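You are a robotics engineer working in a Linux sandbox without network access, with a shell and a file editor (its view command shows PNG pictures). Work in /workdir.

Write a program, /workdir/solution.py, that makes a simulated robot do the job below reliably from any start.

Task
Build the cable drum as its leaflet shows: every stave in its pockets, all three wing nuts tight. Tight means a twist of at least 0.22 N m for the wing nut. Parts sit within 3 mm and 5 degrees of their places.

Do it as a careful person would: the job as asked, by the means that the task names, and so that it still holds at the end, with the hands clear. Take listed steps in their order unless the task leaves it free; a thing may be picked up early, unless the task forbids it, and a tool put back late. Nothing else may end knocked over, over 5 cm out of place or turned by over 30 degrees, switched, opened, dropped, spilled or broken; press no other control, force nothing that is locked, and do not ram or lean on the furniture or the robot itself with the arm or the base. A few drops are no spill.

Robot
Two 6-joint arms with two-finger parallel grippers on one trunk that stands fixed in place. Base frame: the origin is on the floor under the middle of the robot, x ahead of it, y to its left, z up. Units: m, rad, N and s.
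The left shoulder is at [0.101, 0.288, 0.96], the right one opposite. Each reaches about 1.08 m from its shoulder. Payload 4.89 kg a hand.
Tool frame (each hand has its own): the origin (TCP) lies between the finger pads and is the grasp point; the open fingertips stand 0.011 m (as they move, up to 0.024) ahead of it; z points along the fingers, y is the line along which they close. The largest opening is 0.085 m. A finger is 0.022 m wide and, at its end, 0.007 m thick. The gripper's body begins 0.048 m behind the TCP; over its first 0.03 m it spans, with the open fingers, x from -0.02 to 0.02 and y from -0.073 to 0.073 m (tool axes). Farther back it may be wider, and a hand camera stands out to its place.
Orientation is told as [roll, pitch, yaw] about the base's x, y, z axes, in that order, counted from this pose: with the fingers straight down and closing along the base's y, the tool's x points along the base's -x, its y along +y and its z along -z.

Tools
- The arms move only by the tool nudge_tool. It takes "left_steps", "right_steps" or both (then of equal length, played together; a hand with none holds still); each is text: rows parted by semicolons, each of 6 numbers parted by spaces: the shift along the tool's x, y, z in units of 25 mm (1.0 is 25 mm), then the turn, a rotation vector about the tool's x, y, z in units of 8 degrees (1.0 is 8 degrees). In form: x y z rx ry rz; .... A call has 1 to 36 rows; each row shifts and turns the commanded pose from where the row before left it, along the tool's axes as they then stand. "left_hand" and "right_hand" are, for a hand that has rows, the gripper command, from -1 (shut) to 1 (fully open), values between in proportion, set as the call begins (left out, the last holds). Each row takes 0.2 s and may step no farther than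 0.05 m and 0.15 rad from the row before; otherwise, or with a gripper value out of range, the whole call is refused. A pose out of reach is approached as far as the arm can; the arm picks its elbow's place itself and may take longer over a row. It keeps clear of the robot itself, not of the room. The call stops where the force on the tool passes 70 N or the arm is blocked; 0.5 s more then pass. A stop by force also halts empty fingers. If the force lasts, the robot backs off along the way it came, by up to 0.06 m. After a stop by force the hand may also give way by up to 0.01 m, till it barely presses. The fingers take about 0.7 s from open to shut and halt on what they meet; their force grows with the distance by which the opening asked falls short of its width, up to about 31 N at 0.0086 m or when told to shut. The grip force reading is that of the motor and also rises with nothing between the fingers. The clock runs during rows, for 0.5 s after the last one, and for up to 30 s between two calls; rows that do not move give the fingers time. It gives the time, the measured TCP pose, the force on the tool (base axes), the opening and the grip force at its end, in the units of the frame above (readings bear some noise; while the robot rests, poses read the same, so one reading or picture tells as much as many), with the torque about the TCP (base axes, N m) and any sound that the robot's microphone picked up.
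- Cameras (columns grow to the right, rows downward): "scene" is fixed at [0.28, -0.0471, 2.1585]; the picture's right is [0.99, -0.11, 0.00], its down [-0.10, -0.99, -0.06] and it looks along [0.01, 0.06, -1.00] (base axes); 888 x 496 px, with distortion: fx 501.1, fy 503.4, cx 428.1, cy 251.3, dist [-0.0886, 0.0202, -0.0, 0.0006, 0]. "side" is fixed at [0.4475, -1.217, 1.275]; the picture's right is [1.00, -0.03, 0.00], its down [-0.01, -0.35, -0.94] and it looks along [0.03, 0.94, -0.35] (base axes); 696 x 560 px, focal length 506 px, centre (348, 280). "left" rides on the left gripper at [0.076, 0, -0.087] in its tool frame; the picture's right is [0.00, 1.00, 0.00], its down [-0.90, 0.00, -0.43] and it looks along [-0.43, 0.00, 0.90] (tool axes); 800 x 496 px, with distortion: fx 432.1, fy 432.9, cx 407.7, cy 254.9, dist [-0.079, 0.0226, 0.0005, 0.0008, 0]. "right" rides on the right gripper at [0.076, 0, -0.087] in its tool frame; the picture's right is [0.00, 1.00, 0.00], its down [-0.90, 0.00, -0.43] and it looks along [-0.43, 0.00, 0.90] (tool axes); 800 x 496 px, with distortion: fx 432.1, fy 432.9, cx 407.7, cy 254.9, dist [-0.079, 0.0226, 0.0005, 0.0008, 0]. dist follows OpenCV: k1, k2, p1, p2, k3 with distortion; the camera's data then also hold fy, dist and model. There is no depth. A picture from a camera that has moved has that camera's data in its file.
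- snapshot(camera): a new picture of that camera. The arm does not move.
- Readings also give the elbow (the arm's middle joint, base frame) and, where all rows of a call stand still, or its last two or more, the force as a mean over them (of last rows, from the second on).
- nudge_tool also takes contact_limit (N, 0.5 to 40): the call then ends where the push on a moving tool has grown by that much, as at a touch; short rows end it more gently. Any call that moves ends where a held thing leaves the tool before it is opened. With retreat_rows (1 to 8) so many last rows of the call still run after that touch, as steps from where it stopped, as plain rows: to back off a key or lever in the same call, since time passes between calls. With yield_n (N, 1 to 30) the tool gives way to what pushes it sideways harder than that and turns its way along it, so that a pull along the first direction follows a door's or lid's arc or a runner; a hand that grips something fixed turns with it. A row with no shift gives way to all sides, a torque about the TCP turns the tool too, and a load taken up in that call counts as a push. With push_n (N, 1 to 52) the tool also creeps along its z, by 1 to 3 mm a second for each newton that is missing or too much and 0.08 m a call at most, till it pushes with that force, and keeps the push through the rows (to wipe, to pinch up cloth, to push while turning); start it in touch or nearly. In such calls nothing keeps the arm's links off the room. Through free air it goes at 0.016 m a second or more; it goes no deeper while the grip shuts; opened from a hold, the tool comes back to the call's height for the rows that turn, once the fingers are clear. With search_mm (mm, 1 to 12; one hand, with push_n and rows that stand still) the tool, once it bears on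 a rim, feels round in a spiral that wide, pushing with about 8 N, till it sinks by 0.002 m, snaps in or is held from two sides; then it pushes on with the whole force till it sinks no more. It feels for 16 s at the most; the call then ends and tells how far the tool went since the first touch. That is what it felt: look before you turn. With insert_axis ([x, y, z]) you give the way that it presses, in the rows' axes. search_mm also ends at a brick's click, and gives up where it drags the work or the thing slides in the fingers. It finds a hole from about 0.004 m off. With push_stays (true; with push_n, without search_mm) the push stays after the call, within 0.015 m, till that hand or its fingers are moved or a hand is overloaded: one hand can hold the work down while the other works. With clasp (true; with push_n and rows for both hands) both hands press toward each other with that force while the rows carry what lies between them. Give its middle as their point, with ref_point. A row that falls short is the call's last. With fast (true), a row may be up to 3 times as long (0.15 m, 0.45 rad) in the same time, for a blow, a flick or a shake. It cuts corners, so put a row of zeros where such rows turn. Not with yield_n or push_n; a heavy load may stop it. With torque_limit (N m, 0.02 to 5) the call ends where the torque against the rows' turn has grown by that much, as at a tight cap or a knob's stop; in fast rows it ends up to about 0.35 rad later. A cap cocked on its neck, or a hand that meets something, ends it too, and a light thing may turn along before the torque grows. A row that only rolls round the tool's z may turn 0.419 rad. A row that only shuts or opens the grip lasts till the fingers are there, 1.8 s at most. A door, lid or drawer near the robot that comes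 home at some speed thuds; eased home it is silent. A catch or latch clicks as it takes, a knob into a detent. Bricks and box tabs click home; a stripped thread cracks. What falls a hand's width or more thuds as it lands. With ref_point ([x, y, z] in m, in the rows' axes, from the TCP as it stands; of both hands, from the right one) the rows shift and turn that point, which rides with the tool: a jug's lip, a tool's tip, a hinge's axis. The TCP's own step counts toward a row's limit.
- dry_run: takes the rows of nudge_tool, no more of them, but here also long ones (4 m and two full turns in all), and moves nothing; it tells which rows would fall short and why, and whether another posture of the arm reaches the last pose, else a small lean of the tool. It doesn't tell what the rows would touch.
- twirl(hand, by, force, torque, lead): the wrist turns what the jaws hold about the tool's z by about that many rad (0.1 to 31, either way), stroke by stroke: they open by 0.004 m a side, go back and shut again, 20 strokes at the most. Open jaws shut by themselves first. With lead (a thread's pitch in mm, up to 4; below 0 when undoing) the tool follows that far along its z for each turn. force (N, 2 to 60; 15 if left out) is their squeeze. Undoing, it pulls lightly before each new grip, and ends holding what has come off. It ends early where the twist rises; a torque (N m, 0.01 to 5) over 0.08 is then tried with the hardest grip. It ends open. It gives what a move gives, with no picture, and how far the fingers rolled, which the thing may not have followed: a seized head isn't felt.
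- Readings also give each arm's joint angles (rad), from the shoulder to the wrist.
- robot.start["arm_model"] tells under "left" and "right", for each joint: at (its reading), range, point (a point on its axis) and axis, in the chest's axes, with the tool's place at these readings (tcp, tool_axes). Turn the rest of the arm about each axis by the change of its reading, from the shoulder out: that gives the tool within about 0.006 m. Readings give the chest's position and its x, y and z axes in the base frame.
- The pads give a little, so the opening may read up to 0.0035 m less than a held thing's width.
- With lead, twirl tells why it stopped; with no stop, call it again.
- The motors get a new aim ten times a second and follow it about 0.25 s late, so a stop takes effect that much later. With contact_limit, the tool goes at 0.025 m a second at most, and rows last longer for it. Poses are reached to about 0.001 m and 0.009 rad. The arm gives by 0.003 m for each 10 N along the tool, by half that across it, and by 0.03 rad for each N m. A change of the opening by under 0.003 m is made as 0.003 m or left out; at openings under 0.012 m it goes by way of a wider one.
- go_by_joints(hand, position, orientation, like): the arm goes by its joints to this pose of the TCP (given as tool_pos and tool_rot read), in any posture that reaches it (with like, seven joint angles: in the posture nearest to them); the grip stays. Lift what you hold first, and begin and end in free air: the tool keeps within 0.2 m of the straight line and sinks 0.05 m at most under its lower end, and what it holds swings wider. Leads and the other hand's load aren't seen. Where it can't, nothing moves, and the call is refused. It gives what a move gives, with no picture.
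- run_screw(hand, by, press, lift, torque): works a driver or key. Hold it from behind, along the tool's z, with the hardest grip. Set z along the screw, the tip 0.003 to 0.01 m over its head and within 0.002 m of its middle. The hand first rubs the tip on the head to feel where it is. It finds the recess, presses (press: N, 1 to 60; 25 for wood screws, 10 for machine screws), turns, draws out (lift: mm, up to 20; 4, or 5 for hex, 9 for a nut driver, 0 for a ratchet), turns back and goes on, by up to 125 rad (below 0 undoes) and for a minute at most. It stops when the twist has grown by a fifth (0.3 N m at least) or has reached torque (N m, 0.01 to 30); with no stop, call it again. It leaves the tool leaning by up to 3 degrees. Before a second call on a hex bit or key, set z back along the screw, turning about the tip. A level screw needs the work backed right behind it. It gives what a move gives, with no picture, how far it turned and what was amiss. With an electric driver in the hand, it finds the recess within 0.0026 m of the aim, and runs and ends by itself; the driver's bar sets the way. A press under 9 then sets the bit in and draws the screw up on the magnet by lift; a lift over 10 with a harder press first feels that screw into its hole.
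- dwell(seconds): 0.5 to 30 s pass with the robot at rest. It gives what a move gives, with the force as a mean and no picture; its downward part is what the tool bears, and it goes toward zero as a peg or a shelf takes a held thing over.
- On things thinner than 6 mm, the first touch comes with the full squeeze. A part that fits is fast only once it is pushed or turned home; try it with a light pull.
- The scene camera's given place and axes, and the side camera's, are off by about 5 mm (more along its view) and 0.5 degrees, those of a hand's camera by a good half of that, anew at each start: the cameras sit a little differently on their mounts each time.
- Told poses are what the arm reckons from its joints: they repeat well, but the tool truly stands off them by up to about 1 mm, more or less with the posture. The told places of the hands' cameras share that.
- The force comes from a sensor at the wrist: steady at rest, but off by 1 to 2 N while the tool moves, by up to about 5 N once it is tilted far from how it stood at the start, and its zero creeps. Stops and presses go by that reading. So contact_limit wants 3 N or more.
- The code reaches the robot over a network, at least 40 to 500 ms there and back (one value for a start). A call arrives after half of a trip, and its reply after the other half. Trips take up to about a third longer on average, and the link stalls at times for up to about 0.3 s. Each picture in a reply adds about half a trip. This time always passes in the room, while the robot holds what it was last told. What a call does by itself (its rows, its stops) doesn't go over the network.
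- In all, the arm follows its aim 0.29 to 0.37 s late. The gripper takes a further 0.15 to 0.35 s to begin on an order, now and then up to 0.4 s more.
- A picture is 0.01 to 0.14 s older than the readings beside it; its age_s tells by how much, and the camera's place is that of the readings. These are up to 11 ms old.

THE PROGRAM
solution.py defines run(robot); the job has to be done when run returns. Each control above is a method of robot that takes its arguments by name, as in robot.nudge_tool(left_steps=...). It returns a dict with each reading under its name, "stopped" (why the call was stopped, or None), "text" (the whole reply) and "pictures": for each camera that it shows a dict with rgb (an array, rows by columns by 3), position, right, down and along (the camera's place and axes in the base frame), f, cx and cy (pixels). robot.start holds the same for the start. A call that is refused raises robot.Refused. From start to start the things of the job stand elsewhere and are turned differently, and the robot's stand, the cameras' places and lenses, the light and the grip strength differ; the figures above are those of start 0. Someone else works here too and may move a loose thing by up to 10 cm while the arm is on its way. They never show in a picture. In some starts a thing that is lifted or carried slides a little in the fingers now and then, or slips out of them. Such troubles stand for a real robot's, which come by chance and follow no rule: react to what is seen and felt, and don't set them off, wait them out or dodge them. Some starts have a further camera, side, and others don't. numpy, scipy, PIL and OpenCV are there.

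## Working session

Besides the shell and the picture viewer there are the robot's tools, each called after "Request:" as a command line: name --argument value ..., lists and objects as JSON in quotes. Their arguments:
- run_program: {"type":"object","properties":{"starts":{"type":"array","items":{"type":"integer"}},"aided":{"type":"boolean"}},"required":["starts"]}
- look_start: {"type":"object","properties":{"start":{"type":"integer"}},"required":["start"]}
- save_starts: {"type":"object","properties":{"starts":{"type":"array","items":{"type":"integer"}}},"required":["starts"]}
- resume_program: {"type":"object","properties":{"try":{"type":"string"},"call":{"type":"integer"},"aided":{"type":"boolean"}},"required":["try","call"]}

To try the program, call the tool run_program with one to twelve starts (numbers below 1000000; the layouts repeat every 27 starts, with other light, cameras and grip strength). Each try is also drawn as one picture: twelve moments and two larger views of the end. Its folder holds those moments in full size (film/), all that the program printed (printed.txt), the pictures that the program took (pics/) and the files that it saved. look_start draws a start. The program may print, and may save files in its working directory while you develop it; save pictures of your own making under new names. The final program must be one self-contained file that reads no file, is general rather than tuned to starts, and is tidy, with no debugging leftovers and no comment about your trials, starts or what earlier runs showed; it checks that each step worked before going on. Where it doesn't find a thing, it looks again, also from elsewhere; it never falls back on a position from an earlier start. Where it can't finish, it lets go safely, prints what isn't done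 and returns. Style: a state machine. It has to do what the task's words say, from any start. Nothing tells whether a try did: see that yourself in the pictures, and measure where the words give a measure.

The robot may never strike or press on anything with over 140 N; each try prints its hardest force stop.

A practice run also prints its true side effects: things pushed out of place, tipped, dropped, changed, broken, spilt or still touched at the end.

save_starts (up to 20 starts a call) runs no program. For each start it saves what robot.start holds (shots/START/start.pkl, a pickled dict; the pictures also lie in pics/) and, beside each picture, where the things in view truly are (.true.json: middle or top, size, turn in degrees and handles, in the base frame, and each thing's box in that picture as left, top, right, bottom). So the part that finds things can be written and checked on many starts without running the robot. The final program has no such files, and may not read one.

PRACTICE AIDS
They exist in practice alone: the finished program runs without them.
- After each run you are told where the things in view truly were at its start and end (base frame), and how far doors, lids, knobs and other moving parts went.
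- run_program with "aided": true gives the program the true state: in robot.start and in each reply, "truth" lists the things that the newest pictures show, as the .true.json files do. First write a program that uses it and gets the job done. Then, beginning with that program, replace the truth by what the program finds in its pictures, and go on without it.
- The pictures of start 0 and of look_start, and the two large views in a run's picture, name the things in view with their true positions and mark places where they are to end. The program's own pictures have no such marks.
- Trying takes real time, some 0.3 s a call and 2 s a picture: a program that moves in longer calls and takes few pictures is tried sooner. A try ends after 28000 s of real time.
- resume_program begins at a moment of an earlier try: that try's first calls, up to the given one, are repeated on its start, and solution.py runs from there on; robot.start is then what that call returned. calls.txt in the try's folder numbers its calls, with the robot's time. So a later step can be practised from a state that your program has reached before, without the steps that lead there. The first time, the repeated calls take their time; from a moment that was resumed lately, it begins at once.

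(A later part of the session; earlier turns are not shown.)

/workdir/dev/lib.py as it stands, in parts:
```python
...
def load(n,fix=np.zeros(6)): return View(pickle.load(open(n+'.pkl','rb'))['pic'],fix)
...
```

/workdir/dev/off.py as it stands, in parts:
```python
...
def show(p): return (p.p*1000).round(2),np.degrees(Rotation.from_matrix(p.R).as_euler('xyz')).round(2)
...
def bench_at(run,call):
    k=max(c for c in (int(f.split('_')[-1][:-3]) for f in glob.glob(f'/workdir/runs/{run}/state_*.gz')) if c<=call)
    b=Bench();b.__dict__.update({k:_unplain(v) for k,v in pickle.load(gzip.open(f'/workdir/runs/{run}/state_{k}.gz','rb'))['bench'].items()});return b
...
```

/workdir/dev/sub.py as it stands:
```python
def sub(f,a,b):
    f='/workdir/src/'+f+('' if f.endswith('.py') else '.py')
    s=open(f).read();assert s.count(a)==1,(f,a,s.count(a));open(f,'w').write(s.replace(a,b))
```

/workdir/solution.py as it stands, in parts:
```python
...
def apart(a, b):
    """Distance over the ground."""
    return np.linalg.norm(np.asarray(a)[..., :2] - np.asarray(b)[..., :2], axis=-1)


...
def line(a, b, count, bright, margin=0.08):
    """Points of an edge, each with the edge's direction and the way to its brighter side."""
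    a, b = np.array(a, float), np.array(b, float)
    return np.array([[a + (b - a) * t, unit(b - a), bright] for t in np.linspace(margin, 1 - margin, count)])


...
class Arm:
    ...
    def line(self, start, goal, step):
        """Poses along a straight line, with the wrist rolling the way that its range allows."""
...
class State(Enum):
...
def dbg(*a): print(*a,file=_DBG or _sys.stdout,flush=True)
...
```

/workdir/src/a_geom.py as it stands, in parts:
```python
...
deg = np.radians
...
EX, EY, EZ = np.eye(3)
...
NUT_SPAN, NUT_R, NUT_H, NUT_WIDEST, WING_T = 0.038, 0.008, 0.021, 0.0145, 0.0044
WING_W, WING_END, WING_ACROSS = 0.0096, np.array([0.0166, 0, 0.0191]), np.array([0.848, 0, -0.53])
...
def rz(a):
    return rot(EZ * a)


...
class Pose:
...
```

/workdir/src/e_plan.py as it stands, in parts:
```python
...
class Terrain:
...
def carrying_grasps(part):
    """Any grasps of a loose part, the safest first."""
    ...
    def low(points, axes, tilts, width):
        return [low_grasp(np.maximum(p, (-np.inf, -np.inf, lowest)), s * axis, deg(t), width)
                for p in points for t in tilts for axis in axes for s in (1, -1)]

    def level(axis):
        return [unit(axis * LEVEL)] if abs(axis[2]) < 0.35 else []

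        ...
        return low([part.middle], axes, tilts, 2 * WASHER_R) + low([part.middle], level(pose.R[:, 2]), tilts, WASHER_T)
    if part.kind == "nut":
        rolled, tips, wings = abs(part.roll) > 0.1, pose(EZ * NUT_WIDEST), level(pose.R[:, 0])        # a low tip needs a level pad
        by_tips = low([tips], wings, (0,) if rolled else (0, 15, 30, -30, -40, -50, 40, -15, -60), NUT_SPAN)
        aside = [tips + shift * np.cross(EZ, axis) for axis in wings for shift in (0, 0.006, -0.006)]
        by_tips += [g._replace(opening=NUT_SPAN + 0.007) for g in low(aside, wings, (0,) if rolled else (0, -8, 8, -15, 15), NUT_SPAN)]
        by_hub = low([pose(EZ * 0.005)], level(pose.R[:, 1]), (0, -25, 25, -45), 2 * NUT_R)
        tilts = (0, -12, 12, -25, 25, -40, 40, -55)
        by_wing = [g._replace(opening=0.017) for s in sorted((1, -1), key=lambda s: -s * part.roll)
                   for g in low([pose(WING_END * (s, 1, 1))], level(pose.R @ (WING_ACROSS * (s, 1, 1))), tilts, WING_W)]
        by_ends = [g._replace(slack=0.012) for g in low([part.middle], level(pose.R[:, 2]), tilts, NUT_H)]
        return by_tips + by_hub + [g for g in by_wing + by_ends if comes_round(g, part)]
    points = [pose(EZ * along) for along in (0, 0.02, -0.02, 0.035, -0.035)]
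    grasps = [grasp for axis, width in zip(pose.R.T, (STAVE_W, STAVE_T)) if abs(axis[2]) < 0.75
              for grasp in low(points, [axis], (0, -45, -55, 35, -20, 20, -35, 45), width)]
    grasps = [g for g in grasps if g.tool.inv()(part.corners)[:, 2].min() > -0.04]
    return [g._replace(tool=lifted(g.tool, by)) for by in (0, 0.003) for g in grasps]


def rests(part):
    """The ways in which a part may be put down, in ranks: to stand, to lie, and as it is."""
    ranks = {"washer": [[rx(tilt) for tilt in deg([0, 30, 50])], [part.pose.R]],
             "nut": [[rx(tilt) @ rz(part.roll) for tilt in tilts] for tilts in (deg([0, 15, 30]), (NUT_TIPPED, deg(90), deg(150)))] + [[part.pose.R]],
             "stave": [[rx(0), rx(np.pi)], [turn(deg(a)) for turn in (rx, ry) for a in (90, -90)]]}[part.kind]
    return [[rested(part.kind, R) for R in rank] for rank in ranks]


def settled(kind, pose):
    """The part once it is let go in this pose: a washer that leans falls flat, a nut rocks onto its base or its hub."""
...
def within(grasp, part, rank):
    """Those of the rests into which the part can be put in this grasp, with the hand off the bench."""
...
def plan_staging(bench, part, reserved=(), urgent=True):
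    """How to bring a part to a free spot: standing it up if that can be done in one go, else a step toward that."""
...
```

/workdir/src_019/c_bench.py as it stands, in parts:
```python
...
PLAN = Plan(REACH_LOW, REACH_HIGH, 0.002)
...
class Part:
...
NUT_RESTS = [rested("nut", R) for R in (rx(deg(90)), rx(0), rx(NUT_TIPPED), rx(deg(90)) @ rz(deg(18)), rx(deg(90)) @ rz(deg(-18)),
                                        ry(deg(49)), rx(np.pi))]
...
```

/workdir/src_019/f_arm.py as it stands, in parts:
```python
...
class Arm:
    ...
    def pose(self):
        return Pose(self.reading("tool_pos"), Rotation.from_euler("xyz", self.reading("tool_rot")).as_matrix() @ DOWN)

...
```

View /workdir/runs/022_start111/film.png

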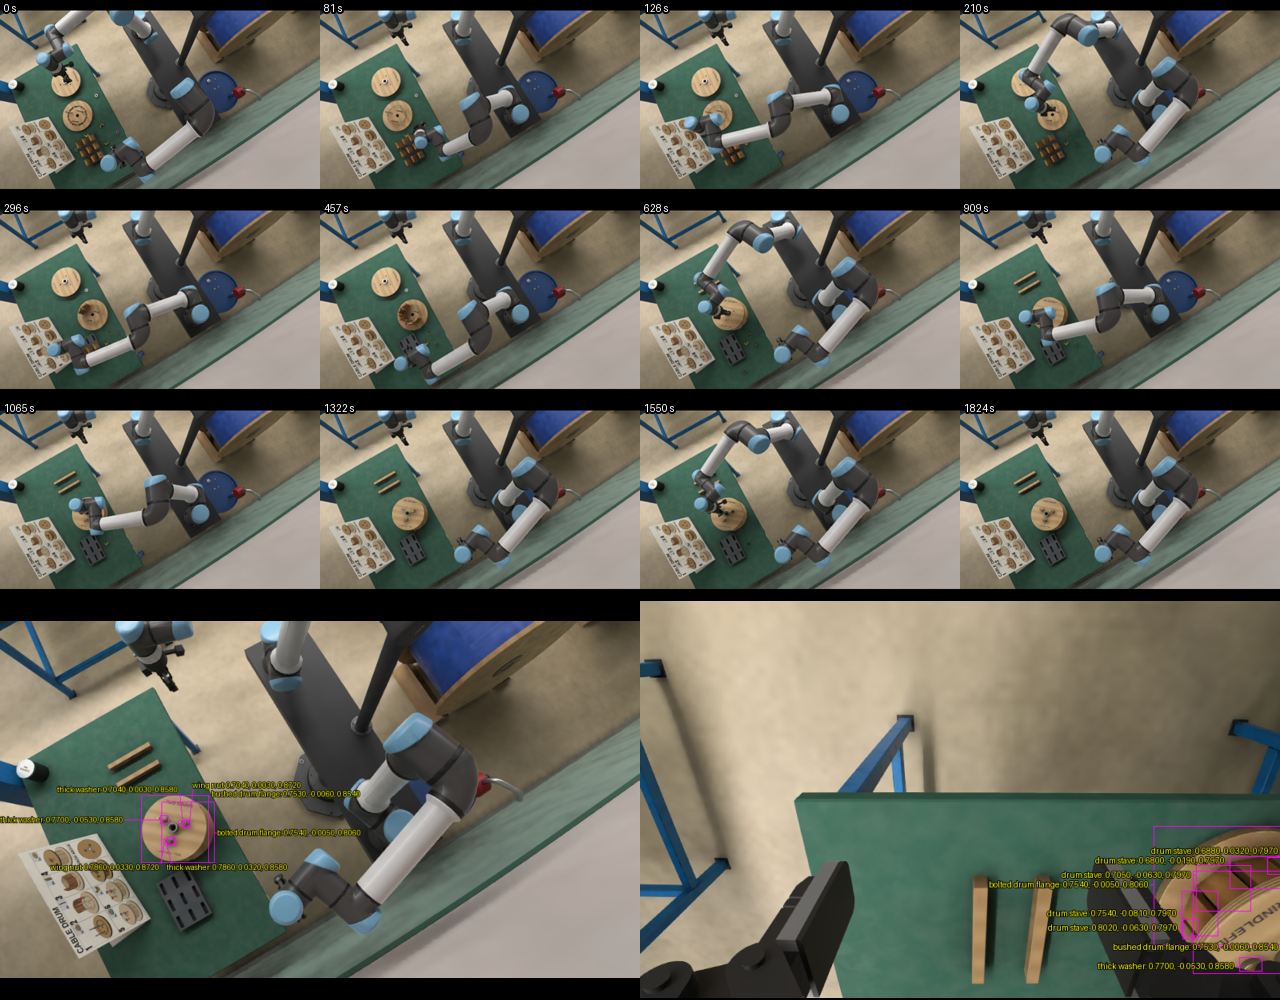

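```bash
cd /workdir; export OMP_NUM_THREADS=1; cat > /tmp/n5.py <<'E'
exec(open('/workdir/dev/off.py').read())
b=bench_at('021_start113',409);b.loose=[];b.clutter=b.clutter*((PLAN.xy[...,1]<-0.2)|b.fixtures)
for k in range(7):
  for yaw in (0,70,140,210,280):
    part=Part('nut',Pose((0.72,-0.22,b.z),rz(deg(yaw)))@NUT_RESTS[k]);b.loose=[part]
    t0=time.time();t=plan_staging(b,part)
    gs=carrying_grasps(part)
    print(k,yaw,len(gs),[sum(bool(within(g,part,r)) for g in gs) for r in rests(part)],t and (t.side,t.grasp.width,show(t.grasp.tool)[1],show(t.goal)[1],settled('nut',t.goal).upright),'%.1f'%(time.time()-t0),flush=True)
E
timeout 550 python3 /tmp/n5.py; cat dev/off.py
```

```text
0 0 90 [17, 90, 90] ('right', 0.038, array([180.,   0., -90.]), array([30. ,  0. , 67.5]), np.True_) 0.5
0 70 90 [17, 90, 90] ('right', 0.038, array([180.,   0., -20.]), array([30. ,  0. , 67.5]), np.True_) 0.3
0 140 90 [17, 90, 90] ('right', 0.038, array([-180.,    0., -130.]), array([ 90.,  -0., 135.]), np.False_) 0.5
0 210 90 [17, 90, 90] ('right', 0.038, array([180.,   0., -60.]), array([  90. ,    0. , -157.5]), np.False_) 0.5
0 280 90 [17, 90, 90] ('right', 0.038, array([ 180.,    0., -170.]), array([30. ,  0. , 67.5]), np.True_) 0.3
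1 0 56 [56, 0, 56] ('right', 0.038, array([180.,   0., -90.]), array([0., 0., 0.]), np.True_) 0.2
1 70 56 [56, 0, 56] ('right', 0.038, array([180.,   0., 160.]), array([ 0. ,  0. , 67.5]), np.True_) 0.2
1 140 56 [56, 0, 56] ('right', 0.038, array([-180.,    0., -130.]), array([  0.,   0., 135.]), np.True_) 0.2
1 210 56 [56, 0, 56] ('right', 0.038, array([180.,   0., -60.]), array([   0. ,    0. , -157.5]), np.True_) 0.2
1 280 56 [56, 0, 56] ('right', 0.038, array([ 180.,    0., -170.]), array([  0.,   0., -90.]), np.True_) 0.2
2 0 48 [4, 48, 48] ('right', 0.038, array([180.,  30., -90.]), array([30. ,  0. , 67.5]), np.True_) 0.2
2 70 48 [4, 48, 48] ('right', 0.038, array([180.,  30., -20.]), array([30. ,  0. , 67.5]), np.True_) 0.2
2 140 48 [4, 48, 48] ('right', 0.038, array([-180.,    0., -130.]), array([119.,   0., 135.]), np.False_) 0.3
2 210 48 [4, 48, 48] ('right', 0.038, array([180.,   0., -60.]), array([ 119.,    0., -135.]), np.False_) 0.3
2 280 48 [4, 48, 48] ('right', 0.038, array([ 180.,   30., -170.]), array([30. ,  0. , 67.5]), np.True_) 0.2
3 0 55 [3, 55, 55] ('right', 0.038, array([180.,   0., -90.]), array([28.77, -8.89, 83.22]), np.True_) 0.3
3 70 55 [3, 55, 55] ('right', 0.038, array([180.,   0., -20.]), array([28.77, -8.89, 83.22]), np.True_) 0.3
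3 140 55 [3, 55, 55] ('right', 0.038, array([-180.,    0., -130.]), array([ 90., -18., 135.]), np.False_) 0.4
3 210 55 [3, 55, 55] ('right', 0.038, array([180.,   0., -60.]), array([  90. ,  -18. , -157.5]), np.False_) 0.5
3 280 55 [3, 55, 55] ('right', 0.038, array([-180.,    0., -170.]), array([28.77, -8.89, 83.22]), np.True_) 0.3
4 0 55 [3, 55, 55] ('right', 0.038, array([180.,   0., -90.]), array([28.77,  8.89, 51.78]), np.True_) 0.3
4 70 55 [3, 55, 55] ('right', 0.038, array([180.,   0., -20.]), array([28.77,  8.89, 51.78]), np.True_) 0.3
4 140 55 [3, 55, 55] ('right', 0.038, array([-180.,    0., -130.]), array([ 90.,  18., 135.]), np.False_) 0.4
4 210 55 [3, 55, 55] ('right', 0.038, array([180.,   0., -60.]), array([  90. ,   18. , -157.5]), np.False_) 0.4
4 280 55 [3, 55, 55] ('right', 0.038, array([ 180.,    0., -170.]), array([28.77,  8.89, 51.78]), np.True_) 0.3
5 0 24 [0, 0, 24] None 61.5
5 70 24 [0, 0, 24] None 69.8
5 140 24 [0, 0, 24] None 42.5
5 210 24 [0, 0, 24] None 74.2
5 280 24 [0, 0, 24] None 94.8
6 0 56 [0, 18, 56] ('right', 0.038, array([180.,  15., -90.]), array([150.,   0.,   0.]), np.False_) 0.4
6 70 56 [0, 18, 56] ('right', 0.038, array([180.,  15., -20.]), array([150. ,   0. ,  67.5]), np.False_) 0.4
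6 140 56 [0, 18, 56] ('right', 0.038, array([180., -30.,  50.]), array([150. ,   0. , 112.5]), np.False_) 0.3
6 210 56 [0, 18, 56] ('right', 0.038, array([180., -30., 120.]), array([150. ,   0. , 112.5]), np.False_) 0.4
6 280 56 [0, 18, 56] ('right', 0.038, array([ 180.,   15., -170.]), array([150.,   0., -90.]), np.False_) 0.4
import pickle,glob,json,time,sys,os
for _f in sorted(glob.glob('/workdir/src/*.py')): exec(compile(open(_f).read(),_f,'exec'))
np.set_printoptions(precision=4,suppress=True,linewidth=200)
def toolpose(l,h): return Pose(l[h+'_tool_pos'],Rotation.from_euler('xyz',l[h+'_tool_rot']).as_matrix()@DOWN)
_M={}
def startinfo(s,h):
    if (s,h) not in _M:
        d=pickle.load(open(f'/workdir/shots/{s}/start.pkl','rb'));_M[s,h]=find_mount([d['pictures'][h]]),find_balance([d['pictures'][h]])
    return _M[s,h]
def old(f,h,s=0):
    d=pickle.load(open('/workdir/runs/'+f+'.pkl','rb'));m,c=startinfo(s,h);v=View(d['pic'],toolpose(d['last'],h),m,d['last'][h+'_width'],c);v.width=d['last'][h+'_width'];return v
def show(p): return (p.p*1000).round(2),np.degrees(Rotation.from_matrix(p.R).as_euler('xyz')).round(2)
def overlay(v,items,crop=None,sc=2,ch=None,label=None):
    im=np.clip(v.rgb,0,255).astype(np.uint8)[:,:,::-1].copy();im=(255*(im/255.)**0.75).astype(np.uint8)
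    if ch: x=v.images[ch];im=np.dstack([np.clip(x*255 if ch.startswith('is_') else x*2.5+100,0,255).astype(np.uint8)]*3)
    im[v.shown==0,2]=np.minimum(im[v.shown==0,2].astype(int)+25,255)
    im=cv2.resize(im,None,fx=sc,fy=sc,interpolation=cv2.INTER_CUBIC if sc>=1 else cv2.INTER_AREA)
    for shape,pose in items:
        e=shape.edges(v,pose)
        if len(e):
          for q in v.project(pose(e[:,0])): cv2.circle(im,tuple(np.round(((q+.5)*sc-.5)*8).astype(int)),8,(255,0,255),-1,shift=3)
    if crop is not None: x0,y0,x1,y1=[max(0,int(c*sc)) for c in crop];im=im[y0:y1,x0:x1].copy()
    if label is not None: cv2.putText(im,str(label),(3,14),0,0.5,(0,255,255),1)
    return im
def grid(ims,cols,name='a'):
    H=max(i.shape[0] for i in ims);W=max(i.shape[1] for i in ims)
    ims=[cv2.copyMakeBorder(i,0,H-i.shape[0],0,W-i.shape[1],0) for i in ims]
    while len(ims)%cols:ims.append(ims[0]*0)
    cv2.imwrite(f'/workdir/v/{name}.png',np.vstack([np.hstack(ims[k:k+cols]) for k in range(0,len(ims),cols)]))
def readlog(run):
    out=[];f=open(f'/workdir/runs/{run}/log.pkl','rb')
    while True:
        try: out.append(pickle.load(f))
        except Exception: return out
def shots_of(run):
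    log=readlog(run);rd=dict(log[0][2]);files=sorted(glob.glob(f'/workdir/runs/{run}/pics/*.png'),key=lambda f:int(os.path.basename(f).split('_')[0]))
    files=[f for f in files if not os.path.basename(f).startswith('000')];out=[]
    for i,(n,a,r) in enumerate(log[1:]):
        if n=='snapshot':
            if len(out)>=len(files):break
            h=a['camera'];out.append(dict(side=h,pic=dict(r['pictures'][h]),file=files[len(out)],tool=toolpose(rd,h),width=rd[h+'_width'],call=i+1,clock=rd['clock'],truth=r.get('truth')))
        elif n!='note': rd.update(r)
    return out
def pic_of(s): s['pic']['rgb']=cv2.imread(s['file'])[:,:,::-1];return s['pic']
def cal_of(run,S):
    f=f'/workdir/runs/{run}/cal.pkl'
    if os.path.exists(f): return {h:(Pose(*m),b) for h,(m,b) in pickle.load(open(f,'rb')).items()}
    c={}
    for h in('left','right'):
        ps=[pic_of(s) for s in [s for s in S if s['side']==h and s['width']>0.084][:3]]
        c[h]=(find_mount(ps),find_balance(ps)) if ps else startinfo(int(run.split('start')[1]),h)
    pickle.dump({h:((m.p,m.R),b) for h,(m,b) in c.items()},open(f,'wb'));return c
def views_of(run,which=None):
    S=shots_of(run);c=cal_of(run,S);vs=[]
    for k,s in enumerate(S):
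        if which is not None and not(which(s) if callable(which) else s['call'] in which):continue
        v=View(pic_of(s),s['tool'],c[s['side']][0],s['width'],c[s['side']][1]);v.__dict__.update({k:s[k] for k in('side','tool','width','call','clock','truth')});vs.append(v)
    return vs
def truth_of(s):
    T={}
    for f in glob.glob(f'/workdir/shots/{s%27}/pics/*.true.json'):
        d=json.load(open(f));d=d if isinstance(d,list) else d.get('things',d)
        for t in d: T[t['name'],tuple(t['centre'])]=t
    return list(T.values())
import gzip
_h=open('/workdir/dev/harness.py').read();exec(_h[_h.index('def _plain'):_h.index('def save_job')])
def bench_at(run,call):
    k=max(c for c in (int(f.split('_')[-1][:-3]) for f in glob.glob(f'/workdir/runs/{run}/state_*.gz')) if c<=call)
    b=Bench();b.__dict__.update({k:_unplain(v) for k,v in pickle.load(gzip.open(f'/workdir/runs/{run}/state_{k}.gz','rb'))['bench'].items()});return b
def true_of(v,name): return [t for t in v.truth or [] if name in t['name']]

def bare_view(run,name,width=OPEN,cal=None):
    j=json.load(open(f'/workdir/runs/{run}/pics/{name}.json'));j['rgb']=cv2.imread(f'/workdir/runs/{run}/pics/{name}.png')[:,:,::-1]
    if cal is None: return j
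    tool=Pose(j['position'],np.array([j['right'],j['down'],j['along']]).T)@CAMERA.inv()
    return View(j,tool,cal[0],width,cal[1])
```

```bash
cd /workdir; export OMP_NUM_THREADS=1; cat dev/sub.py; python3 - <<'E'
exec(open('dev/sub.py').read())
sub('e_plan','''        by_wing = [g._replace(opening=0.017) for s in sorted((1, -1), key=lambda s: -s * part.roll)
                   for g in low([pose(WING_END * (s, 1, 1))], level(pose.R @ (WING_ACROSS * (s, 1, 1))), tilts, WING_W)]
''','''        by_wing = [g._replace(opening=0.017) for across, width in ((WING_ACROSS, WING_W), (EY, WING_T))
                   for s in sorted((1, -1), key=lambda s: -s * part.roll)
                   for g in low([pose(WING_END * (s, 1, 1))], level(pose.R @ (across * (s, 1, 1))), tilts, width)]
''')
E
sed -i 's/for k in range(7)/for k in (1,5,6)/' /tmp/n5.py; timeout 550 python3 /tmp/n5.py
```

```text
def sub(f,a,b):
    f='/workdir/src/'+f+('' if f.endswith('.py') else '.py')
    s=open(f).read();assert s.count(a)==1,(f,a,s.count(a));open(f,'w').write(s.replace(a,b))
1 0 88 [88, 0, 88] ('right', 0.038, array([180.,   0., -90.]), array([0., 0., 0.]), np.True_) 0.7
1 70 88 [88, 0, 88] ('right', 0.038, array([180.,   0., 160.]), array([ 0. ,  0. , 67.5]), np.True_) 0.4
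1 140 88 [88, 0, 88] ('right', 0.038, array([-180.,    0., -130.]), array([  0.,   0., 135.]), np.True_) 0.4
1 210 88 [88, 0, 88] ('right', 0.038, array([180.,   0., -60.]), array([   0. ,    0. , -157.5]), np.True_) 0.4
1 280 88 [88, 0, 88] ('right', 0.038, array([ 180.,    0., -170.]), array([  0.,   0., -90.]), np.True_) 0.4
5 0 56 [22, 0, 56] ('right', 0.0044, array([180.,   0., 180.]), array([ 9.97, 11.26, -3.01]), np.True_) 0.6
5 70 56 [22, 0, 56] ('right', 0.0044, array([-180.,    0., -110.]), array([ 9.97, 11.26, -3.01]), np.True_) 0.4
5 140 56 [22, 0, 56] ('right', 0.0044, array([180.,   0., -40.]), array([  9.97,  11.26, 131.99]), np.True_) 0.5
5 210 56 [22, 0, 56] ('right', 0.0044, array([180.,   0.,  30.]), array([  9.97,  11.26, -25.51]), np.True_) 0.5
5 280 56 [22, 0, 56] ('right', 0.0044, array([180.,   0., 100.]), array([  9.97,  11.26, -25.51]), np.True_) 0.4
6 0 64 [0, 18, 64] ('right', 0.038, array([180.,  15., -90.]), array([150.,   0.,   0.]), np.False_) 0.5
6 70 64 [0, 18, 64] ('right', 0.038, array([180.,  15., -20.]), array([150. ,   0. ,  67.5]), np.False_) 0.5
6 140 64 [0, 18, 64] ('right', 0.038, array([180., -30.,  50.]), array([150. ,   0. , 112.5]), np.False_) 0.4
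6 210 64 [0, 18, 64] ('right', 0.038, array([180., -30., 120.]), array([150. ,   0. , 112.5]), np.False_) 0.5
6 280 64 [0, 18, 64] ('right', 0.038, array([ 180.,   15., -170.]), array([150.,   0., -90.]), np.False_) 0.5
```

```bash
cd /workdir; cat > dev/x_foot.py <<'E'
import warnings;warnings.simplefilter('ignore')
RESUME={}
def STOP(job,state):
    global _JOB
    _JOB=job
    t=job.arms['left'].readings['clock']
    return job.searches>3 or t>2300 and state in (State.CHOOSE,State.SURVEY,State.RECOVER) or state is State.RUN_NUT and len(job.bench.nutted)>=2 and _N['nut']>=LIM['nut'] 
_play,_take=Arm.play,Arm.take_over
_RNG=[];_N={'stave':0,'cover':0,'washer':0,'nut':0}
LIM={'stave':0,'cover':0,'washer':3,'nut':3}
def take_over(arm,kind,held):
    fresh=arm.load is None;_take(arm,kind,held);arm.drop_r=None
    if not _RNG: _RNG.append(np.random.default_rng(int(arm.robot.start['left_tool_pos'][0]*1e4)))
    r=_RNG[0]
    if fresh and not _JOB.plan.goal and _N[kind]<LIM[kind] and r.random()<0.9:
        arm.drop_r=r.uniform(0.10,0.18)
def play(arm,poses,opening=None,**limits):
    if arm.load and getattr(arm,'drop_r',None) is not None and not limits and opening is None:
        home=_JOB.bench.base.middle
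        fine=[p for a,b in zip([arm.pose]+poses,poses) for p in arm.line(a,b,0.01)]
        k=next((i for i,p in enumerate(fine) if apart(p.p,home)<arm.drop_r and p.p[2]>0.9),None)
        if k is not None:
            arm.drop_r=None
            _play(arm,fine[:k+1])
            load,arm.load=arm.load,None;_N[load.kind]+=1
            dbg('!! DROP',load.kind,f'[{arm.robot.n}]',(arm.pose.p*1000).round())
            _play(arm,[arm.pose]*2,load.width+0.012)
            arm.load=load
            _play(arm,[arm.pose],0)
            return False
    return _play(arm,poses,opening,**limits)
Arm.take_over,Arm.play=take_over,play
E
python3 dev/build.py dev/x_foot.py; python3 -c "import ast;ast.parse(open('/workdir/solution.py').read())"; cat dev/build.py
```

```text
2283 lines
import sys,glob
s=''.join(open(f).read() for f in sorted(glob.glob('/workdir/src/*.py')))
if len(sys.argv)>1:
    s+=open('/workdir/dev/harness.py').read()
    for f in sys.argv[1:]: s+='\n'+open(f).read()
open('/workdir/solution.py','w').write(s)
compile(s,'solution.py','exec');print(len(s.splitlines()),'lines')
```

Request:
run_program --starts '[116,117,118,119,120,121,122,123]' --aided true

```text
start 116: the program ran to its end; ended at 1276 s after 602 calls; force stops 0; side effects: none; picture: runs/023_start116/film.png
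truly, at the start (base frame, m): bolted drum flange middle [0.846, -0.067, 0.806], turned -101.0 degrees; bushed drum flange middle [0.81, -0.355, 0.783], turned -90.0 degrees; drum stave middle [0.82, 0.163, 0.796], turned -90.0 degrees; drum stave middle [0.82, 0.235, 0.796], turned -90.0 degrees; drum stave middle [0.82, 0.307, 0.796], turned -90.0 degrees; drum stave middle [0.875, 0.163, 0.796], turned -90.0 degrees; drum stave middle [0.875, 0.235, 0.796], turned -90.0 degrees; drum stave middle [0.875, 0.307, 0.796], turned -90.0 degrees; drum stave middle [0.93, 0.163, 0.796], turned -90.0 degrees; drum stave middle [0.93, 0.235, 0.796], turned -90.0 degrees; drum stave middle [0.93, 0.307, 0.796], turned -90.0 degrees; thick washer middle [0.656, -0.186, 0.744], turned 106.0 degrees; thick washer middle [0.667, 0.12, 0.744], turned 124.0 degrees; thick washer middle [1.053, 0.295, 0.744], turned 11.0 degrees; wing nut middle [0.737, 0.143, 0.748], turned -105.0 degrees; wing nut middle [0.705, 0.349, 0.748], turned -20.0 degrees
truly, at the end (base frame, m): bolted drum flange middle [0.754, 0.003, 0.806], turned -73.0 degrees; bushed drum flange middle [0.754, 0.004, 0.854], turned -73.0 degrees; drum stave middle [0.762, -0.071, 0.797], turned -173.0 degrees; drum stave middle [0.814, 0.048, 0.797], turned -53.0 degrees; drum stave middle [0.684, 0.033, 0.797], turned -113.0 degrees; drum stave middle [0.808, -0.048, 0.797], turned 47.0 degrees; drum stave middle [0.771, 0.076, 0.797], turned -13.0 degrees; drum stave middle [0.682, -0.018, 0.797], turned -73.0 degrees; drum stave middle [0.829, -0.001, 0.797], turned -93.0 degrees; drum stave middle [0.72, 0.071, 0.797], turned 27.0 degrees; drum stave middle [0.712, -0.059, 0.797], turned 146.0 degrees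; thick washer middle [0.802, 0.018, 0.858], turned 129.0 degrees; thick washer middle [0.717, 0.038, 0.858], turned -48.0 degrees; thick washer middle [0.742, -0.045, 0.858], turned 145.0 degrees; wing nut middle [0.717, 0.037, 0.879], turned -91.0 degrees; wing nut middle [0.705, 0.349, 0.748], turned -20.0 degrees
[42] STAGE: the nut has slipped
[80] PICK: the washer has slipped
[106] PICK: the washer has slipped
[157] SET_STAVE: the stave has slipped
[158] RECOVER: the stave has slipped
[329] SET_WASHER: the washer has slipped
[355] PICK: the washer has slipped
[383] PICK: the washer has slipped
[460] START_NUT: the nut has slipped
[488] PICK: the nut has slipped
[515] PICK: the nut has slipped
t 1276.2 real 2357

start 117: the program ran to its end; ended at 1541 s after 657 calls; force stops 0; side effects: none; picture: runs/023_start117/film.png
truly, at the start (base frame, m): bolted drum flange middle [0.748, -0.08, 0.806], turned 86.0 degrees; bushed drum flange middle [0.81, -0.355, 0.783], turned -90.0 degrees; drum stave middle [0.82, 0.163, 0.796], turned -90.0 degrees; drum stave middle [0.82, 0.235, 0.796], turned -90.0 degrees; drum stave middle [0.82, 0.307, 0.796], turned -90.0 degrees; drum stave middle [0.875, 0.163, 0.796], turned -90.0 degrees; drum stave middle [0.875, 0.235, 0.796], turned -90.0 degrees; drum stave middle [0.875, 0.307, 0.796], turned -90.0 degrees; drum stave middle [0.93, 0.163, 0.796], turned -90.0 degrees; drum stave middle [0.93, 0.235, 0.796], turned -90.0 degrees; drum stave middle [0.93, 0.307, 0.796], turned -90.0 degrees; thick washer middle [0.662, 0.112, 0.744], turned 120.0 degrees; thick washer middle [0.769, 0.412, 0.744], turned 56.0 degrees; thick washer middle [0.998, 0.198, 0.744], turned -59.0 degrees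; wing nut middle [0.711, 0.424, 0.748], turned -40.0 degrees; wing nut middle [0.745, 0.21, 0.748], turned -119.0 degrees
truly, at the end (base frame, m): bolted drum flange middle [0.743, -0.001, 0.806], turned 95.0 degrees; bushed drum flange middle [0.743, -0.001, 0.854], turned -145.0 degrees; drum stave middle [0.763, -0.074, 0.797], turned -165.0 degrees; drum stave middle [0.818, 0.006, 0.797], turned -84.0 degrees; drum stave middle [0.67, 0.018, 0.797], turned -105.0 degrees; drum stave middle [0.805, -0.044, 0.797], turned -125.0 degrees; drum stave middle [0.749, 0.074, 0.797], turned -5.0 degrees; drum stave middle [0.675, -0.033, 0.797], turned -65.0 degrees; drum stave middle [0.796, 0.052, 0.797], turned -44.0 degrees; drum stave middle [0.7, 0.061, 0.797], turned -145.0 degrees; drum stave middle [0.711, -0.069, 0.797], turned 155.0 degrees; thick washer middle [0.773, -0.042, 0.858], turned 13.0 degrees; thick washer middle [0.693, -0.006, 0.858], turned 74.0 degrees; thick washer middle [0.764, 0.044, 0.858], turned 98.0 degrees; wing nut middle [0.693, -0.006, 0.879], turned 87.0 degrees; wing nut middle [0.764, 0.044, 0.872], turned -143.0 degrees
[241] SET_WASHER: the washer has slipped
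[299] SET_WASHER: the washer has slipped
[367] SET_WASHER: the washer has slipped
[451] STAGE: the nut has slipped
[459] RECOVER: the nut is not where it was
[486] START_NUT: the nut has slipped
[526] START_NUT: the nut has slipped
[553] PICK: the nut has slipped
t 1541.3 real 2716

start 118: the program ran to its end; ended at 1714 s after 752 calls; force stops 0; side effects: none; picture: runs/023_start118/film.png
truly, at the start (base frame, m): bolted drum flange middle [0.786, -0.047, 0.806], turned 102.0 degrees; bushed drum flange middle [0.81, -0.355, 0.783], turned -90.0 degrees; drum stave middle [0.82, 0.163, 0.796], turned -90.0 degrees; drum stave middle [0.82, 0.235, 0.796], turned -90.0 degrees; drum stave middle [0.82, 0.307, 0.796], turned -90.0 degrees; drum stave middle [0.875, 0.163, 0.796], turned -90.0 degrees; drum stave middle [0.875, 0.235, 0.796], turned -90.0 degrees; drum stave middle [0.875, 0.307, 0.796], turned -90.0 degrees; drum stave middle [0.93, 0.163, 0.796], turned -90.0 degrees; drum stave middle [0.93, 0.235, 0.796], turned -90.0 degrees; drum stave middle [0.93, 0.307, 0.796], turned -90.0 degrees; thick washer middle [0.777, 0.406, 0.744], turned 126.0 degrees; thick washer middle [0.968, 0.041, 0.744], turned -166.0 degrees; thick washer middle [0.98, 0.2, 0.744], turned 102.0 degrees; wing nut middle [0.643, 0.195, 0.748], turned 16.0 degrees; wing nut middle [0.72, 0.341, 0.748], turned -179.0 degrees
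truly, at the end (base frame, m): bolted drum flange middle [0.75, -0.002, 0.806], turned 122.0 degrees; bushed drum flange middle [0.75, -0.002, 0.854], turned -118.0 degrees; drum stave middle [0.752, -0.077, 0.797], turned 2.0 degrees; drum stave middle [0.813, 0.039, 0.797], turned -58.0 degrees; drum stave middle [0.683, 0.034, 0.797], turned -118.0 degrees; drum stave middle [0.801, -0.057, 0.797], turned -138.0 degrees; drum stave middle [0.773, 0.07, 0.797], turned -18.0 degrees; drum stave middle [0.676, -0.017, 0.797], turned -78.0 degrees; drum stave middle [0.824, -0.012, 0.797], turned -98.0 degrees; drum stave middle [0.721, 0.067, 0.797], turned 22.0 degrees; drum stave middle [0.703, -0.061, 0.797], turned 142.0 degrees; thick washer middle [0.748, 0.049, 0.858], turned -169.0 degrees; thick washer middle [0.794, -0.026, 0.858], turned 121.0 degrees; thick washer middle [0.707, -0.029, 0.858], turned -170.0 degrees; wing nut middle [0.748, 0.048, 0.872], turned 37.0 degrees; wing nut middle [0.707, -0.028, 0.879], turned 91.0 degrees
[208] SET_COVER: the cover has slipped
[209] RECOVER: the cover has slipped
[253] SET_WASHER: the washer has slipped
[310] SET_WASHER: the washer has slipped
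[365] PICK: the washer has slipped
[420] PICK: the washer has slipped
[519] PICK: the nut is not where it was
[549] STAGE: the nut has slipped
[550] RECOVER: the nut has slipped
[577] START_NUT: the nut has slipped
[604] PICK: the nut has slipped
[629] PICK: the nut has slipped
t 1714.3 real 3145

start 119: the program ran to its end; ended at 679 s after 330 calls; force stops 0; side effects: none; picture: runs/023_start119/film.png
truly, at the start (base frame, m): bolted drum flange middle [0.852, 0.019, 0.806], turned -87.0 degrees; bushed drum flange middle [0.81, -0.255, 0.783], turned -90.0 degrees; drum stave middle [0.82, 0.263, 0.796], turned -90.0 degrees; drum stave middle [0.82, 0.335, 0.796], turned -90.0 degrees; drum stave middle [0.82, 0.407, 0.796], turned -90.0 degrees; drum stave middle [0.875, 0.263, 0.796], turned -90.0 degrees; drum stave middle [0.875, 0.335, 0.796], turned -90.0 degrees; drum stave middle [0.875, 0.407, 0.796], turned -90.0 degrees; drum stave middle [0.93, 0.263, 0.796], turned -90.0 degrees; drum stave middle [0.93, 0.335, 0.796], turned -90.0 degrees; drum stave middle [0.93, 0.407, 0.796], turned -90.0 degrees; thick washer middle [0.732, 0.224, 0.744], turned -173.0 degrees; thick washer middle [0.678, 0.263, 0.744], turned 144.0 degrees; thick washer middle [0.752, 0.4, 0.744], turned -10.0 degrees; wing nut middle [0.762, 0.522, 0.748], turned 73.0 degrees; wing nut middle [0.677, 0.424, 0.748], turned 115.0 degrees
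truly, at the end (base frame, m): bolted drum flange middle [0.747, 0.004, 0.806], turned -117.0 degrees; bushed drum flange middle [0.747, 0.004, 0.854], turned -117.0 degrees; drum stave middle [0.751, -0.072, 0.797], turned -177.0 degrees; drum stave middle [0.81, 0.044, 0.797], turned -57.0 degrees; drum stave middle [0.68, 0.038, 0.797], turned -117.0 degrees; drum stave middle [0.798, -0.052, 0.797], turned -137.0 degrees; drum stave middle [0.768, 0.075, 0.797], turned -17.0 degrees; drum stave middle [0.674, -0.013, 0.797], turned -77.0 degrees; drum stave middle [0.822, -0.006, 0.797], turned -97.0 degrees; drum stave middle [0.717, 0.072, 0.797], turned -157.0 degrees; drum stave middle [0.702, -0.057, 0.797], turned 143.0 degrees; thick washer middle [0.791, -0.019, 0.858], turned 157.0 degrees; thick washer middle [0.744, 0.054, 0.858], turned -123.0 degrees; thick washer middle [0.706, -0.024, 0.858], turned 83.0 degrees; wing nut middle [0.762, 0.522, 0.748], turned 73.0 degrees; wing nut middle [0.677, 0.424, 0.748], turned 115.0 degrees
[206] SET_WASHER: the washer has slipped
[231] PICK: the washer has slipped
[260] PICK: the washer has slipped
[326] STAGE: the nut has slipped
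[326] RECOVER: there is no room to put the nut down
[326] RECOVER: there is no room to put the nut down
[326] RECOVER: there is no room to put the nut down
[326] RECOVER: there is no room to put the nut down
[326] RECOVER: there is no room to put the nut down
[326] RECOVER: there is no room to put the nut down
[326] RECOVER: there is no room to put the nut down
[326] RECOVER: there is no room to put the nut down
[326] RECOVER: there is no room to put the nut down
[326] RECOVER: there is no room to put the nut down
[326] RECOVER: there is no room to put the nut down
[326] RECOVER: there is no room to put the nut down
[326] RECOVER: there is no room to put the nut down
[326] RECOVER: there is no room to put the nut down
[326] RECOVER: there is no room to put the nut down
[326] RECOVER: there is no room to put the nut down
[326] RECOVER: there is no room to put the nut down
[326] RECOVER: there is no room to put the nut down
[326] RECOVER: there is no room to put the nut down
[326] RECOVER: there is no room to put the nut down
[326] RECOVER: there is no room to put the nut down
[326] RECOVER: there is no room to put the nut down
[326] RECOVER: there is no room to put the nut down
[326] RECOVER: there is no room to put the nut down
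[326] RECOVER: there is no room to put the nut down
[326] RECOVER: there is no room to put the nut down
[326] RECOVER: there is no room to put the nut down
[326] RECOVER: there is no room to put the nut down
[326] RECOVER: there is no room to put the nut down
[326] RECOVER: there is no room to put the nut down
[326] RECOVER: there is no room to put the nut down
[326] RECOVER: there is no room to put the nut down
[326] RECOVER: there is no room to put the nut down
[326] RECOVER: there is no room to put the nut down
[326] RECOVER: there is no room to put the nut down
[326] RECOVER: there is no room to put the nut down
[330] Not done: 0 staves, 0 top flange, 0 washers and 3 nuts are not in place; 3 nuts are not tight.
t 679.1 real 1292

start 120: the program ran to its end; ended at 2147 s after 987 calls; force stops 0; side effects: none; picture: runs/023_start120/film.png
truly, at the start (base frame, m): bolted drum flange middle [0.817, 0.035, 0.806], turned 179.0 degrees; bushed drum flange middle [0.81, -0.255, 0.783], turned -90.0 degrees; drum stave middle [0.82, 0.263, 0.796], turned -90.0 degrees; drum stave middle [0.82, 0.335, 0.796], turned -90.0 degrees; drum stave middle [0.82, 0.407, 0.796], turned -90.0 degrees; drum stave middle [0.875, 0.263, 0.796], turned -90.0 degrees; drum stave middle [0.875, 0.335, 0.796], turned -90.0 degrees; drum stave middle [0.875, 0.407, 0.796], turned -90.0 degrees; drum stave middle [0.93, 0.263, 0.796], turned -90.0 degrees; drum stave middle [0.93, 0.335, 0.796], turned -90.0 degrees; drum stave middle [0.93, 0.407, 0.796], turned -90.0 degrees; thick washer middle [0.735, 0.336, 0.744], turned 144.0 degrees; thick washer middle [0.685, 0.297, 0.744], turned -3.0 degrees; thick washer middle [0.689, 0.455, 0.744], turned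 -10.0 degrees; wing nut middle [0.717, 0.212, 0.748], turned -75.0 degrees; wing nut middle [0.967, 0.229, 0.748], turned 155.0 degrees
truly, at the end (base frame, m): bolted drum flange middle [0.751, -0.009, 0.806], turned -169.0 degrees; bushed drum flange middle [0.751, -0.009, 0.854], turned -49.0 degrees; drum stave middle [0.74, -0.084, 0.797], turned 171.0 degrees; drum stave middle [0.822, 0.018, 0.797], turned -69.0 degrees; drum stave middle [0.693, 0.039, 0.797], turned -129.0 degrees; drum stave middle [0.79, -0.073, 0.797], turned -149.0 degrees; drum stave middle [0.788, 0.057, 0.797], turned 151.0 degrees; drum stave middle [0.676, -0.011, 0.797], turned -89.0 degrees; drum stave middle [0.823, -0.033, 0.797], turned -109.0 degrees; drum stave middle [0.737, 0.065, 0.797], turned 11.0 degrees; drum stave middle [0.694, -0.058, 0.797], turned 131.0 degrees; thick washer middle [0.704, 0.007, 0.858], turned 51.0 degrees; thick washer middle [0.76, -0.057, 0.858], turned -10.0 degrees; thick washer middle [0.789, 0.024, 0.858], turned 2.0 degrees; wing nut middle [0.789, 0.024, 0.872], turned -137.0 degrees; wing nut middle [0.704, 0.007, 0.879], turned -90.0 degrees
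[110] SET_STAVE: the stave has slipped
[132] PICK: the stave is not where it was
[309] SET_COVER: the cover does not go into its place
[381] SET_WASHER: the washer has slipped
[409] SET_WASHER: the washer has slipped
[442] No washer is in sight and in reach; the drum is drawn aside.
[484] PICK: the washer is not where it was
[503] PICK: the washer is not where it was
[540] PICK: the washer is not where it was
[631] SET_WASHER: the washer has slipped
[667] No washer is in sight and in reach; the drum is drawn aside.
[753] STAGE: the nut has slipped
[787] START_NUT: the nut has slipped
[843] START_NUT: the nut has slipped
[887] START_NUT: the nut has slipped
t 2147.0 real 3915

start 121: the program ran to its end; ended at 1255 s after 592 calls; force stops 0; side effects: none; picture: runs/023_start121/film.png
truly, at the start (base frame, m): bolted drum flange middle [0.836, -0.074, 0.806], turned 89.0 degrees; bushed drum flange middle [0.81, -0.355, 0.783], turned -90.0 degrees; drum stave middle [0.82, 0.163, 0.796], turned -90.0 degrees; drum stave middle [0.82, 0.235, 0.796], turned -90.0 degrees; drum stave middle [0.82, 0.307, 0.796], turned -90.0 degrees; drum stave middle [0.875, 0.163, 0.796], turned -90.0 degrees; drum stave middle [0.875, 0.235, 0.796], turned -90.0 degrees; drum stave middle [0.875, 0.307, 0.796], turned -90.0 degrees; drum stave middle [0.93, 0.163, 0.796], turned -90.0 degrees; drum stave middle [0.93, 0.235, 0.796], turned -90.0 degrees; drum stave middle [0.93, 0.307, 0.796], turned -90.0 degrees; thick washer middle [1.009, 0.118, 0.744], turned -4.0 degrees; thick washer middle [0.72, 0.238, 0.744], turned -45.0 degrees; thick washer middle [0.997, 0.233, 0.744], turned -22.0 degrees; wing nut middle [0.635, 0.326, 0.748], turned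 -108.0 degrees; wing nut middle [0.653, 0.133, 0.748], turned 166.0 degrees
truly, at the end (base frame, m): bolted drum flange middle [0.742, -0.013, 0.806], turned 62.0 degrees; bushed drum flange middle [0.742, -0.014, 0.854], turned -58.0 degrees; drum stave middle [0.718, -0.085, 0.797], turned -18.0 degrees; drum stave middle [0.815, 0.002, 0.797], turned 102.0 degrees; drum stave middle [0.692, 0.042, 0.797], turned -138.0 degrees; drum stave middle [0.77, -0.083, 0.797], turned 22.0 degrees; drum stave middle [0.788, 0.046, 0.797], turned -38.0 degrees; drum stave middle [0.667, -0.003, 0.797], turned -98.0 degrees; drum stave middle [0.808, -0.049, 0.797], turned -118.0 degrees; drum stave middle [0.739, 0.061, 0.797], turned 2.0 degrees; drum stave middle [0.678, -0.054, 0.797], turned -58.0 degrees; thick washer middle [0.744, -0.063, 0.858], turned -155.0 degrees; thick washer middle [0.785, 0.013, 0.858], turned 10.0 degrees; thick washer middle [0.697, 0.009, 0.858], turned 30.0 degrees; wing nut middle [0.635, 0.326, 0.748], turned -108.0 degrees; wing nut middle [0.784, 0.013, 0.872], turned 17.0 degrees
[272] SET_WASHER: the washer has slipped
[305] PICK: the fingers missed the washer
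[334] SET_WASHER: the washer has slipped
[361] SET_WASHER: the washer has slipped
[442] START_NUT: the nut has slipped
[467] PICK: the nut has slipped
[494] PICK: the nut has slipped
t 1255.3 real 2289

start 122: the program ran to its end; ended at 1444 s after 650 calls; force stops 0; side effects: none; picture: runs/023_start122/film.png
truly, at the start (base frame, m): bolted drum flange middle [0.831, -0.04, 0.806], turned -177.0 degrees; bushed drum flange middle [0.81, -0.355, 0.783], turned -90.0 degrees; drum stave middle [0.82, 0.163, 0.796], turned -90.0 degrees; drum stave middle [0.82, 0.235, 0.796], turned -90.0 degrees; drum stave middle [0.82, 0.307, 0.796], turned -90.0 degrees; drum stave middle [0.875, 0.163, 0.796], turned -90.0 degrees; drum stave middle [0.875, 0.235, 0.796], turned -90.0 degrees; drum stave middle [0.875, 0.307, 0.796], turned -90.0 degrees; drum stave middle [0.93, 0.163, 0.796], turned -90.0 degrees; drum stave middle [0.93, 0.235, 0.796], turned -90.0 degrees; drum stave middle [0.93, 0.307, 0.796], turned -90.0 degrees; thick washer middle [0.632, -0.073, 0.744], turned 99.0 degrees; thick washer middle [0.68, 0.154, 0.744], turned 74.0 degrees; thick washer middle [0.779, 0.143, 0.744], turned 69.0 degrees; wing nut middle [0.644, -0.003, 0.748], turned 54.0 degrees; wing nut middle [0.623, 0.244, 0.748], turned -136.0 degrees
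truly, at the end (base frame, m): bolted drum flange middle [0.75, 0.003, 0.806], turned -168.0 degrees; bushed drum flange middle [0.751, 0.003, 0.854], turned -48.0 degrees; drum stave middle [0.741, -0.072, 0.797], turned 172.0 degrees; drum stave middle [0.82, 0.031, 0.797], turned -68.0 degrees; drum stave middle [0.691, 0.048, 0.797], turned -128.0 degrees; drum stave middle [0.791, -0.061, 0.797], turned -148.0 degrees; drum stave middle [0.785, 0.07, 0.797], turned -28.0 degrees; drum stave middle [0.676, -0.001, 0.797], turned -88.0 degrees; drum stave middle [0.822, -0.02, 0.797], turned -108.0 degrees; drum stave middle [0.735, 0.076, 0.797], turned 12.0 degrees; drum stave middle [0.695, -0.048, 0.797], turned -48.0 degrees; thick washer middle [0.788, 0.036, 0.858], turned 127.0 degrees; thick washer middle [0.703, 0.018, 0.858], turned 164.0 degrees; thick washer middle [0.762, -0.046, 0.858], turned -55.0 degrees; wing nut middle [0.787, 0.036, 0.872], turned 79.0 degrees; wing nut middle [0.703, 0.018, 0.879], turned 93.0 degrees
[267] SET_WASHER: the washer has slipped
[339] SET_WASHER: the washer has slipped
[410] START_NUT: the nut has slipped
[453] STAGE: the nut has slipped
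[461] RECOVER: the nut is not where it was
[554] START_NUT: the nut has slipped
[596] START_NUT: the nut has slipped
t 1443.7 real 2637

start 123: the program ran to its end; ended at 1155 s after 576 calls; force stops 0; side effects: none; picture: runs/023_start123/film.png
truly, at the start (base frame, m): bolted drum flange middle [0.825, -0.065, 0.806], turned -88.0 degrees; bushed drum flange middle [0.81, -0.355, 0.783], turned -90.0 degrees; drum stave middle [0.82, 0.163, 0.796], turned -90.0 degrees; drum stave middle [0.82, 0.235, 0.796], turned -90.0 degrees; drum stave middle [0.82, 0.307, 0.796], turned -90.0 degrees; drum stave middle [0.875, 0.163, 0.796], turned -90.0 degrees; drum stave middle [0.875, 0.235, 0.796], turned -90.0 degrees; drum stave middle [0.875, 0.307, 0.796], turned -90.0 degrees; drum stave middle [0.93, 0.163, 0.796], turned -90.0 degrees; drum stave middle [0.93, 0.235, 0.796], turned -90.0 degrees; drum stave middle [0.93, 0.307, 0.796], turned -90.0 degrees; thick washer middle [0.663, -0.152, 0.744], turned -176.0 degrees; thick washer middle [0.77, 0.386, 0.744], turned -122.0 degrees; thick washer middle [0.704, 0.433, 0.744], turned 52.0 degrees; wing nut middle [0.9, 0.1, 0.748], turned 81.0 degrees; wing nut middle [0.713, 0.19, 0.748], turned 50.0 degrees
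truly, at the end (base frame, m): bolted drum flange middle [0.749, 0.001, 0.806], turned -73.0 degrees; bushed drum flange middle [0.75, 0.001, 0.854], turned -73.0 degrees; drum stave middle [0.758, -0.074, 0.797], turned -173.0 degrees; drum stave middle [0.81, 0.046, 0.797], turned -53.0 degrees; drum stave middle [0.68, 0.03, 0.797], turned -114.0 degrees; drum stave middle [0.804, -0.051, 0.797], turned -133.0 degrees; drum stave middle [0.767, 0.074, 0.797], turned -13.0 degrees; drum stave middle [0.678, -0.02, 0.797], turned -73.0 degrees; drum stave middle [0.825, -0.004, 0.797], turned -93.0 degrees; drum stave middle [0.716, 0.068, 0.797], turned 27.0 degrees; drum stave middle [0.708, -0.062, 0.797], turned 146.0 degrees; thick washer middle [0.798, 0.015, 0.858], turned -140.0 degrees; thick washer middle [0.714, 0.035, 0.858], turned 15.0 degrees; thick washer middle [0.738, -0.047, 0.858], turned 130.0 degrees; wing nut middle [0.713, 0.035, 0.879], turned -91.0 degrees; wing nut middle [0.797, 0.015, 0.872], turned -142.0 degrees
[243] SET_WASHER: the washer has slipped
[268] PICK: the washer has slipped
[295] PICK: the washer has slipped
[451] START_NUT: the nut has slipped
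[493] START_NUT: the nut has slipped
[534] START_NUT: the nut has slipped
t 1155.4 real 2214
```

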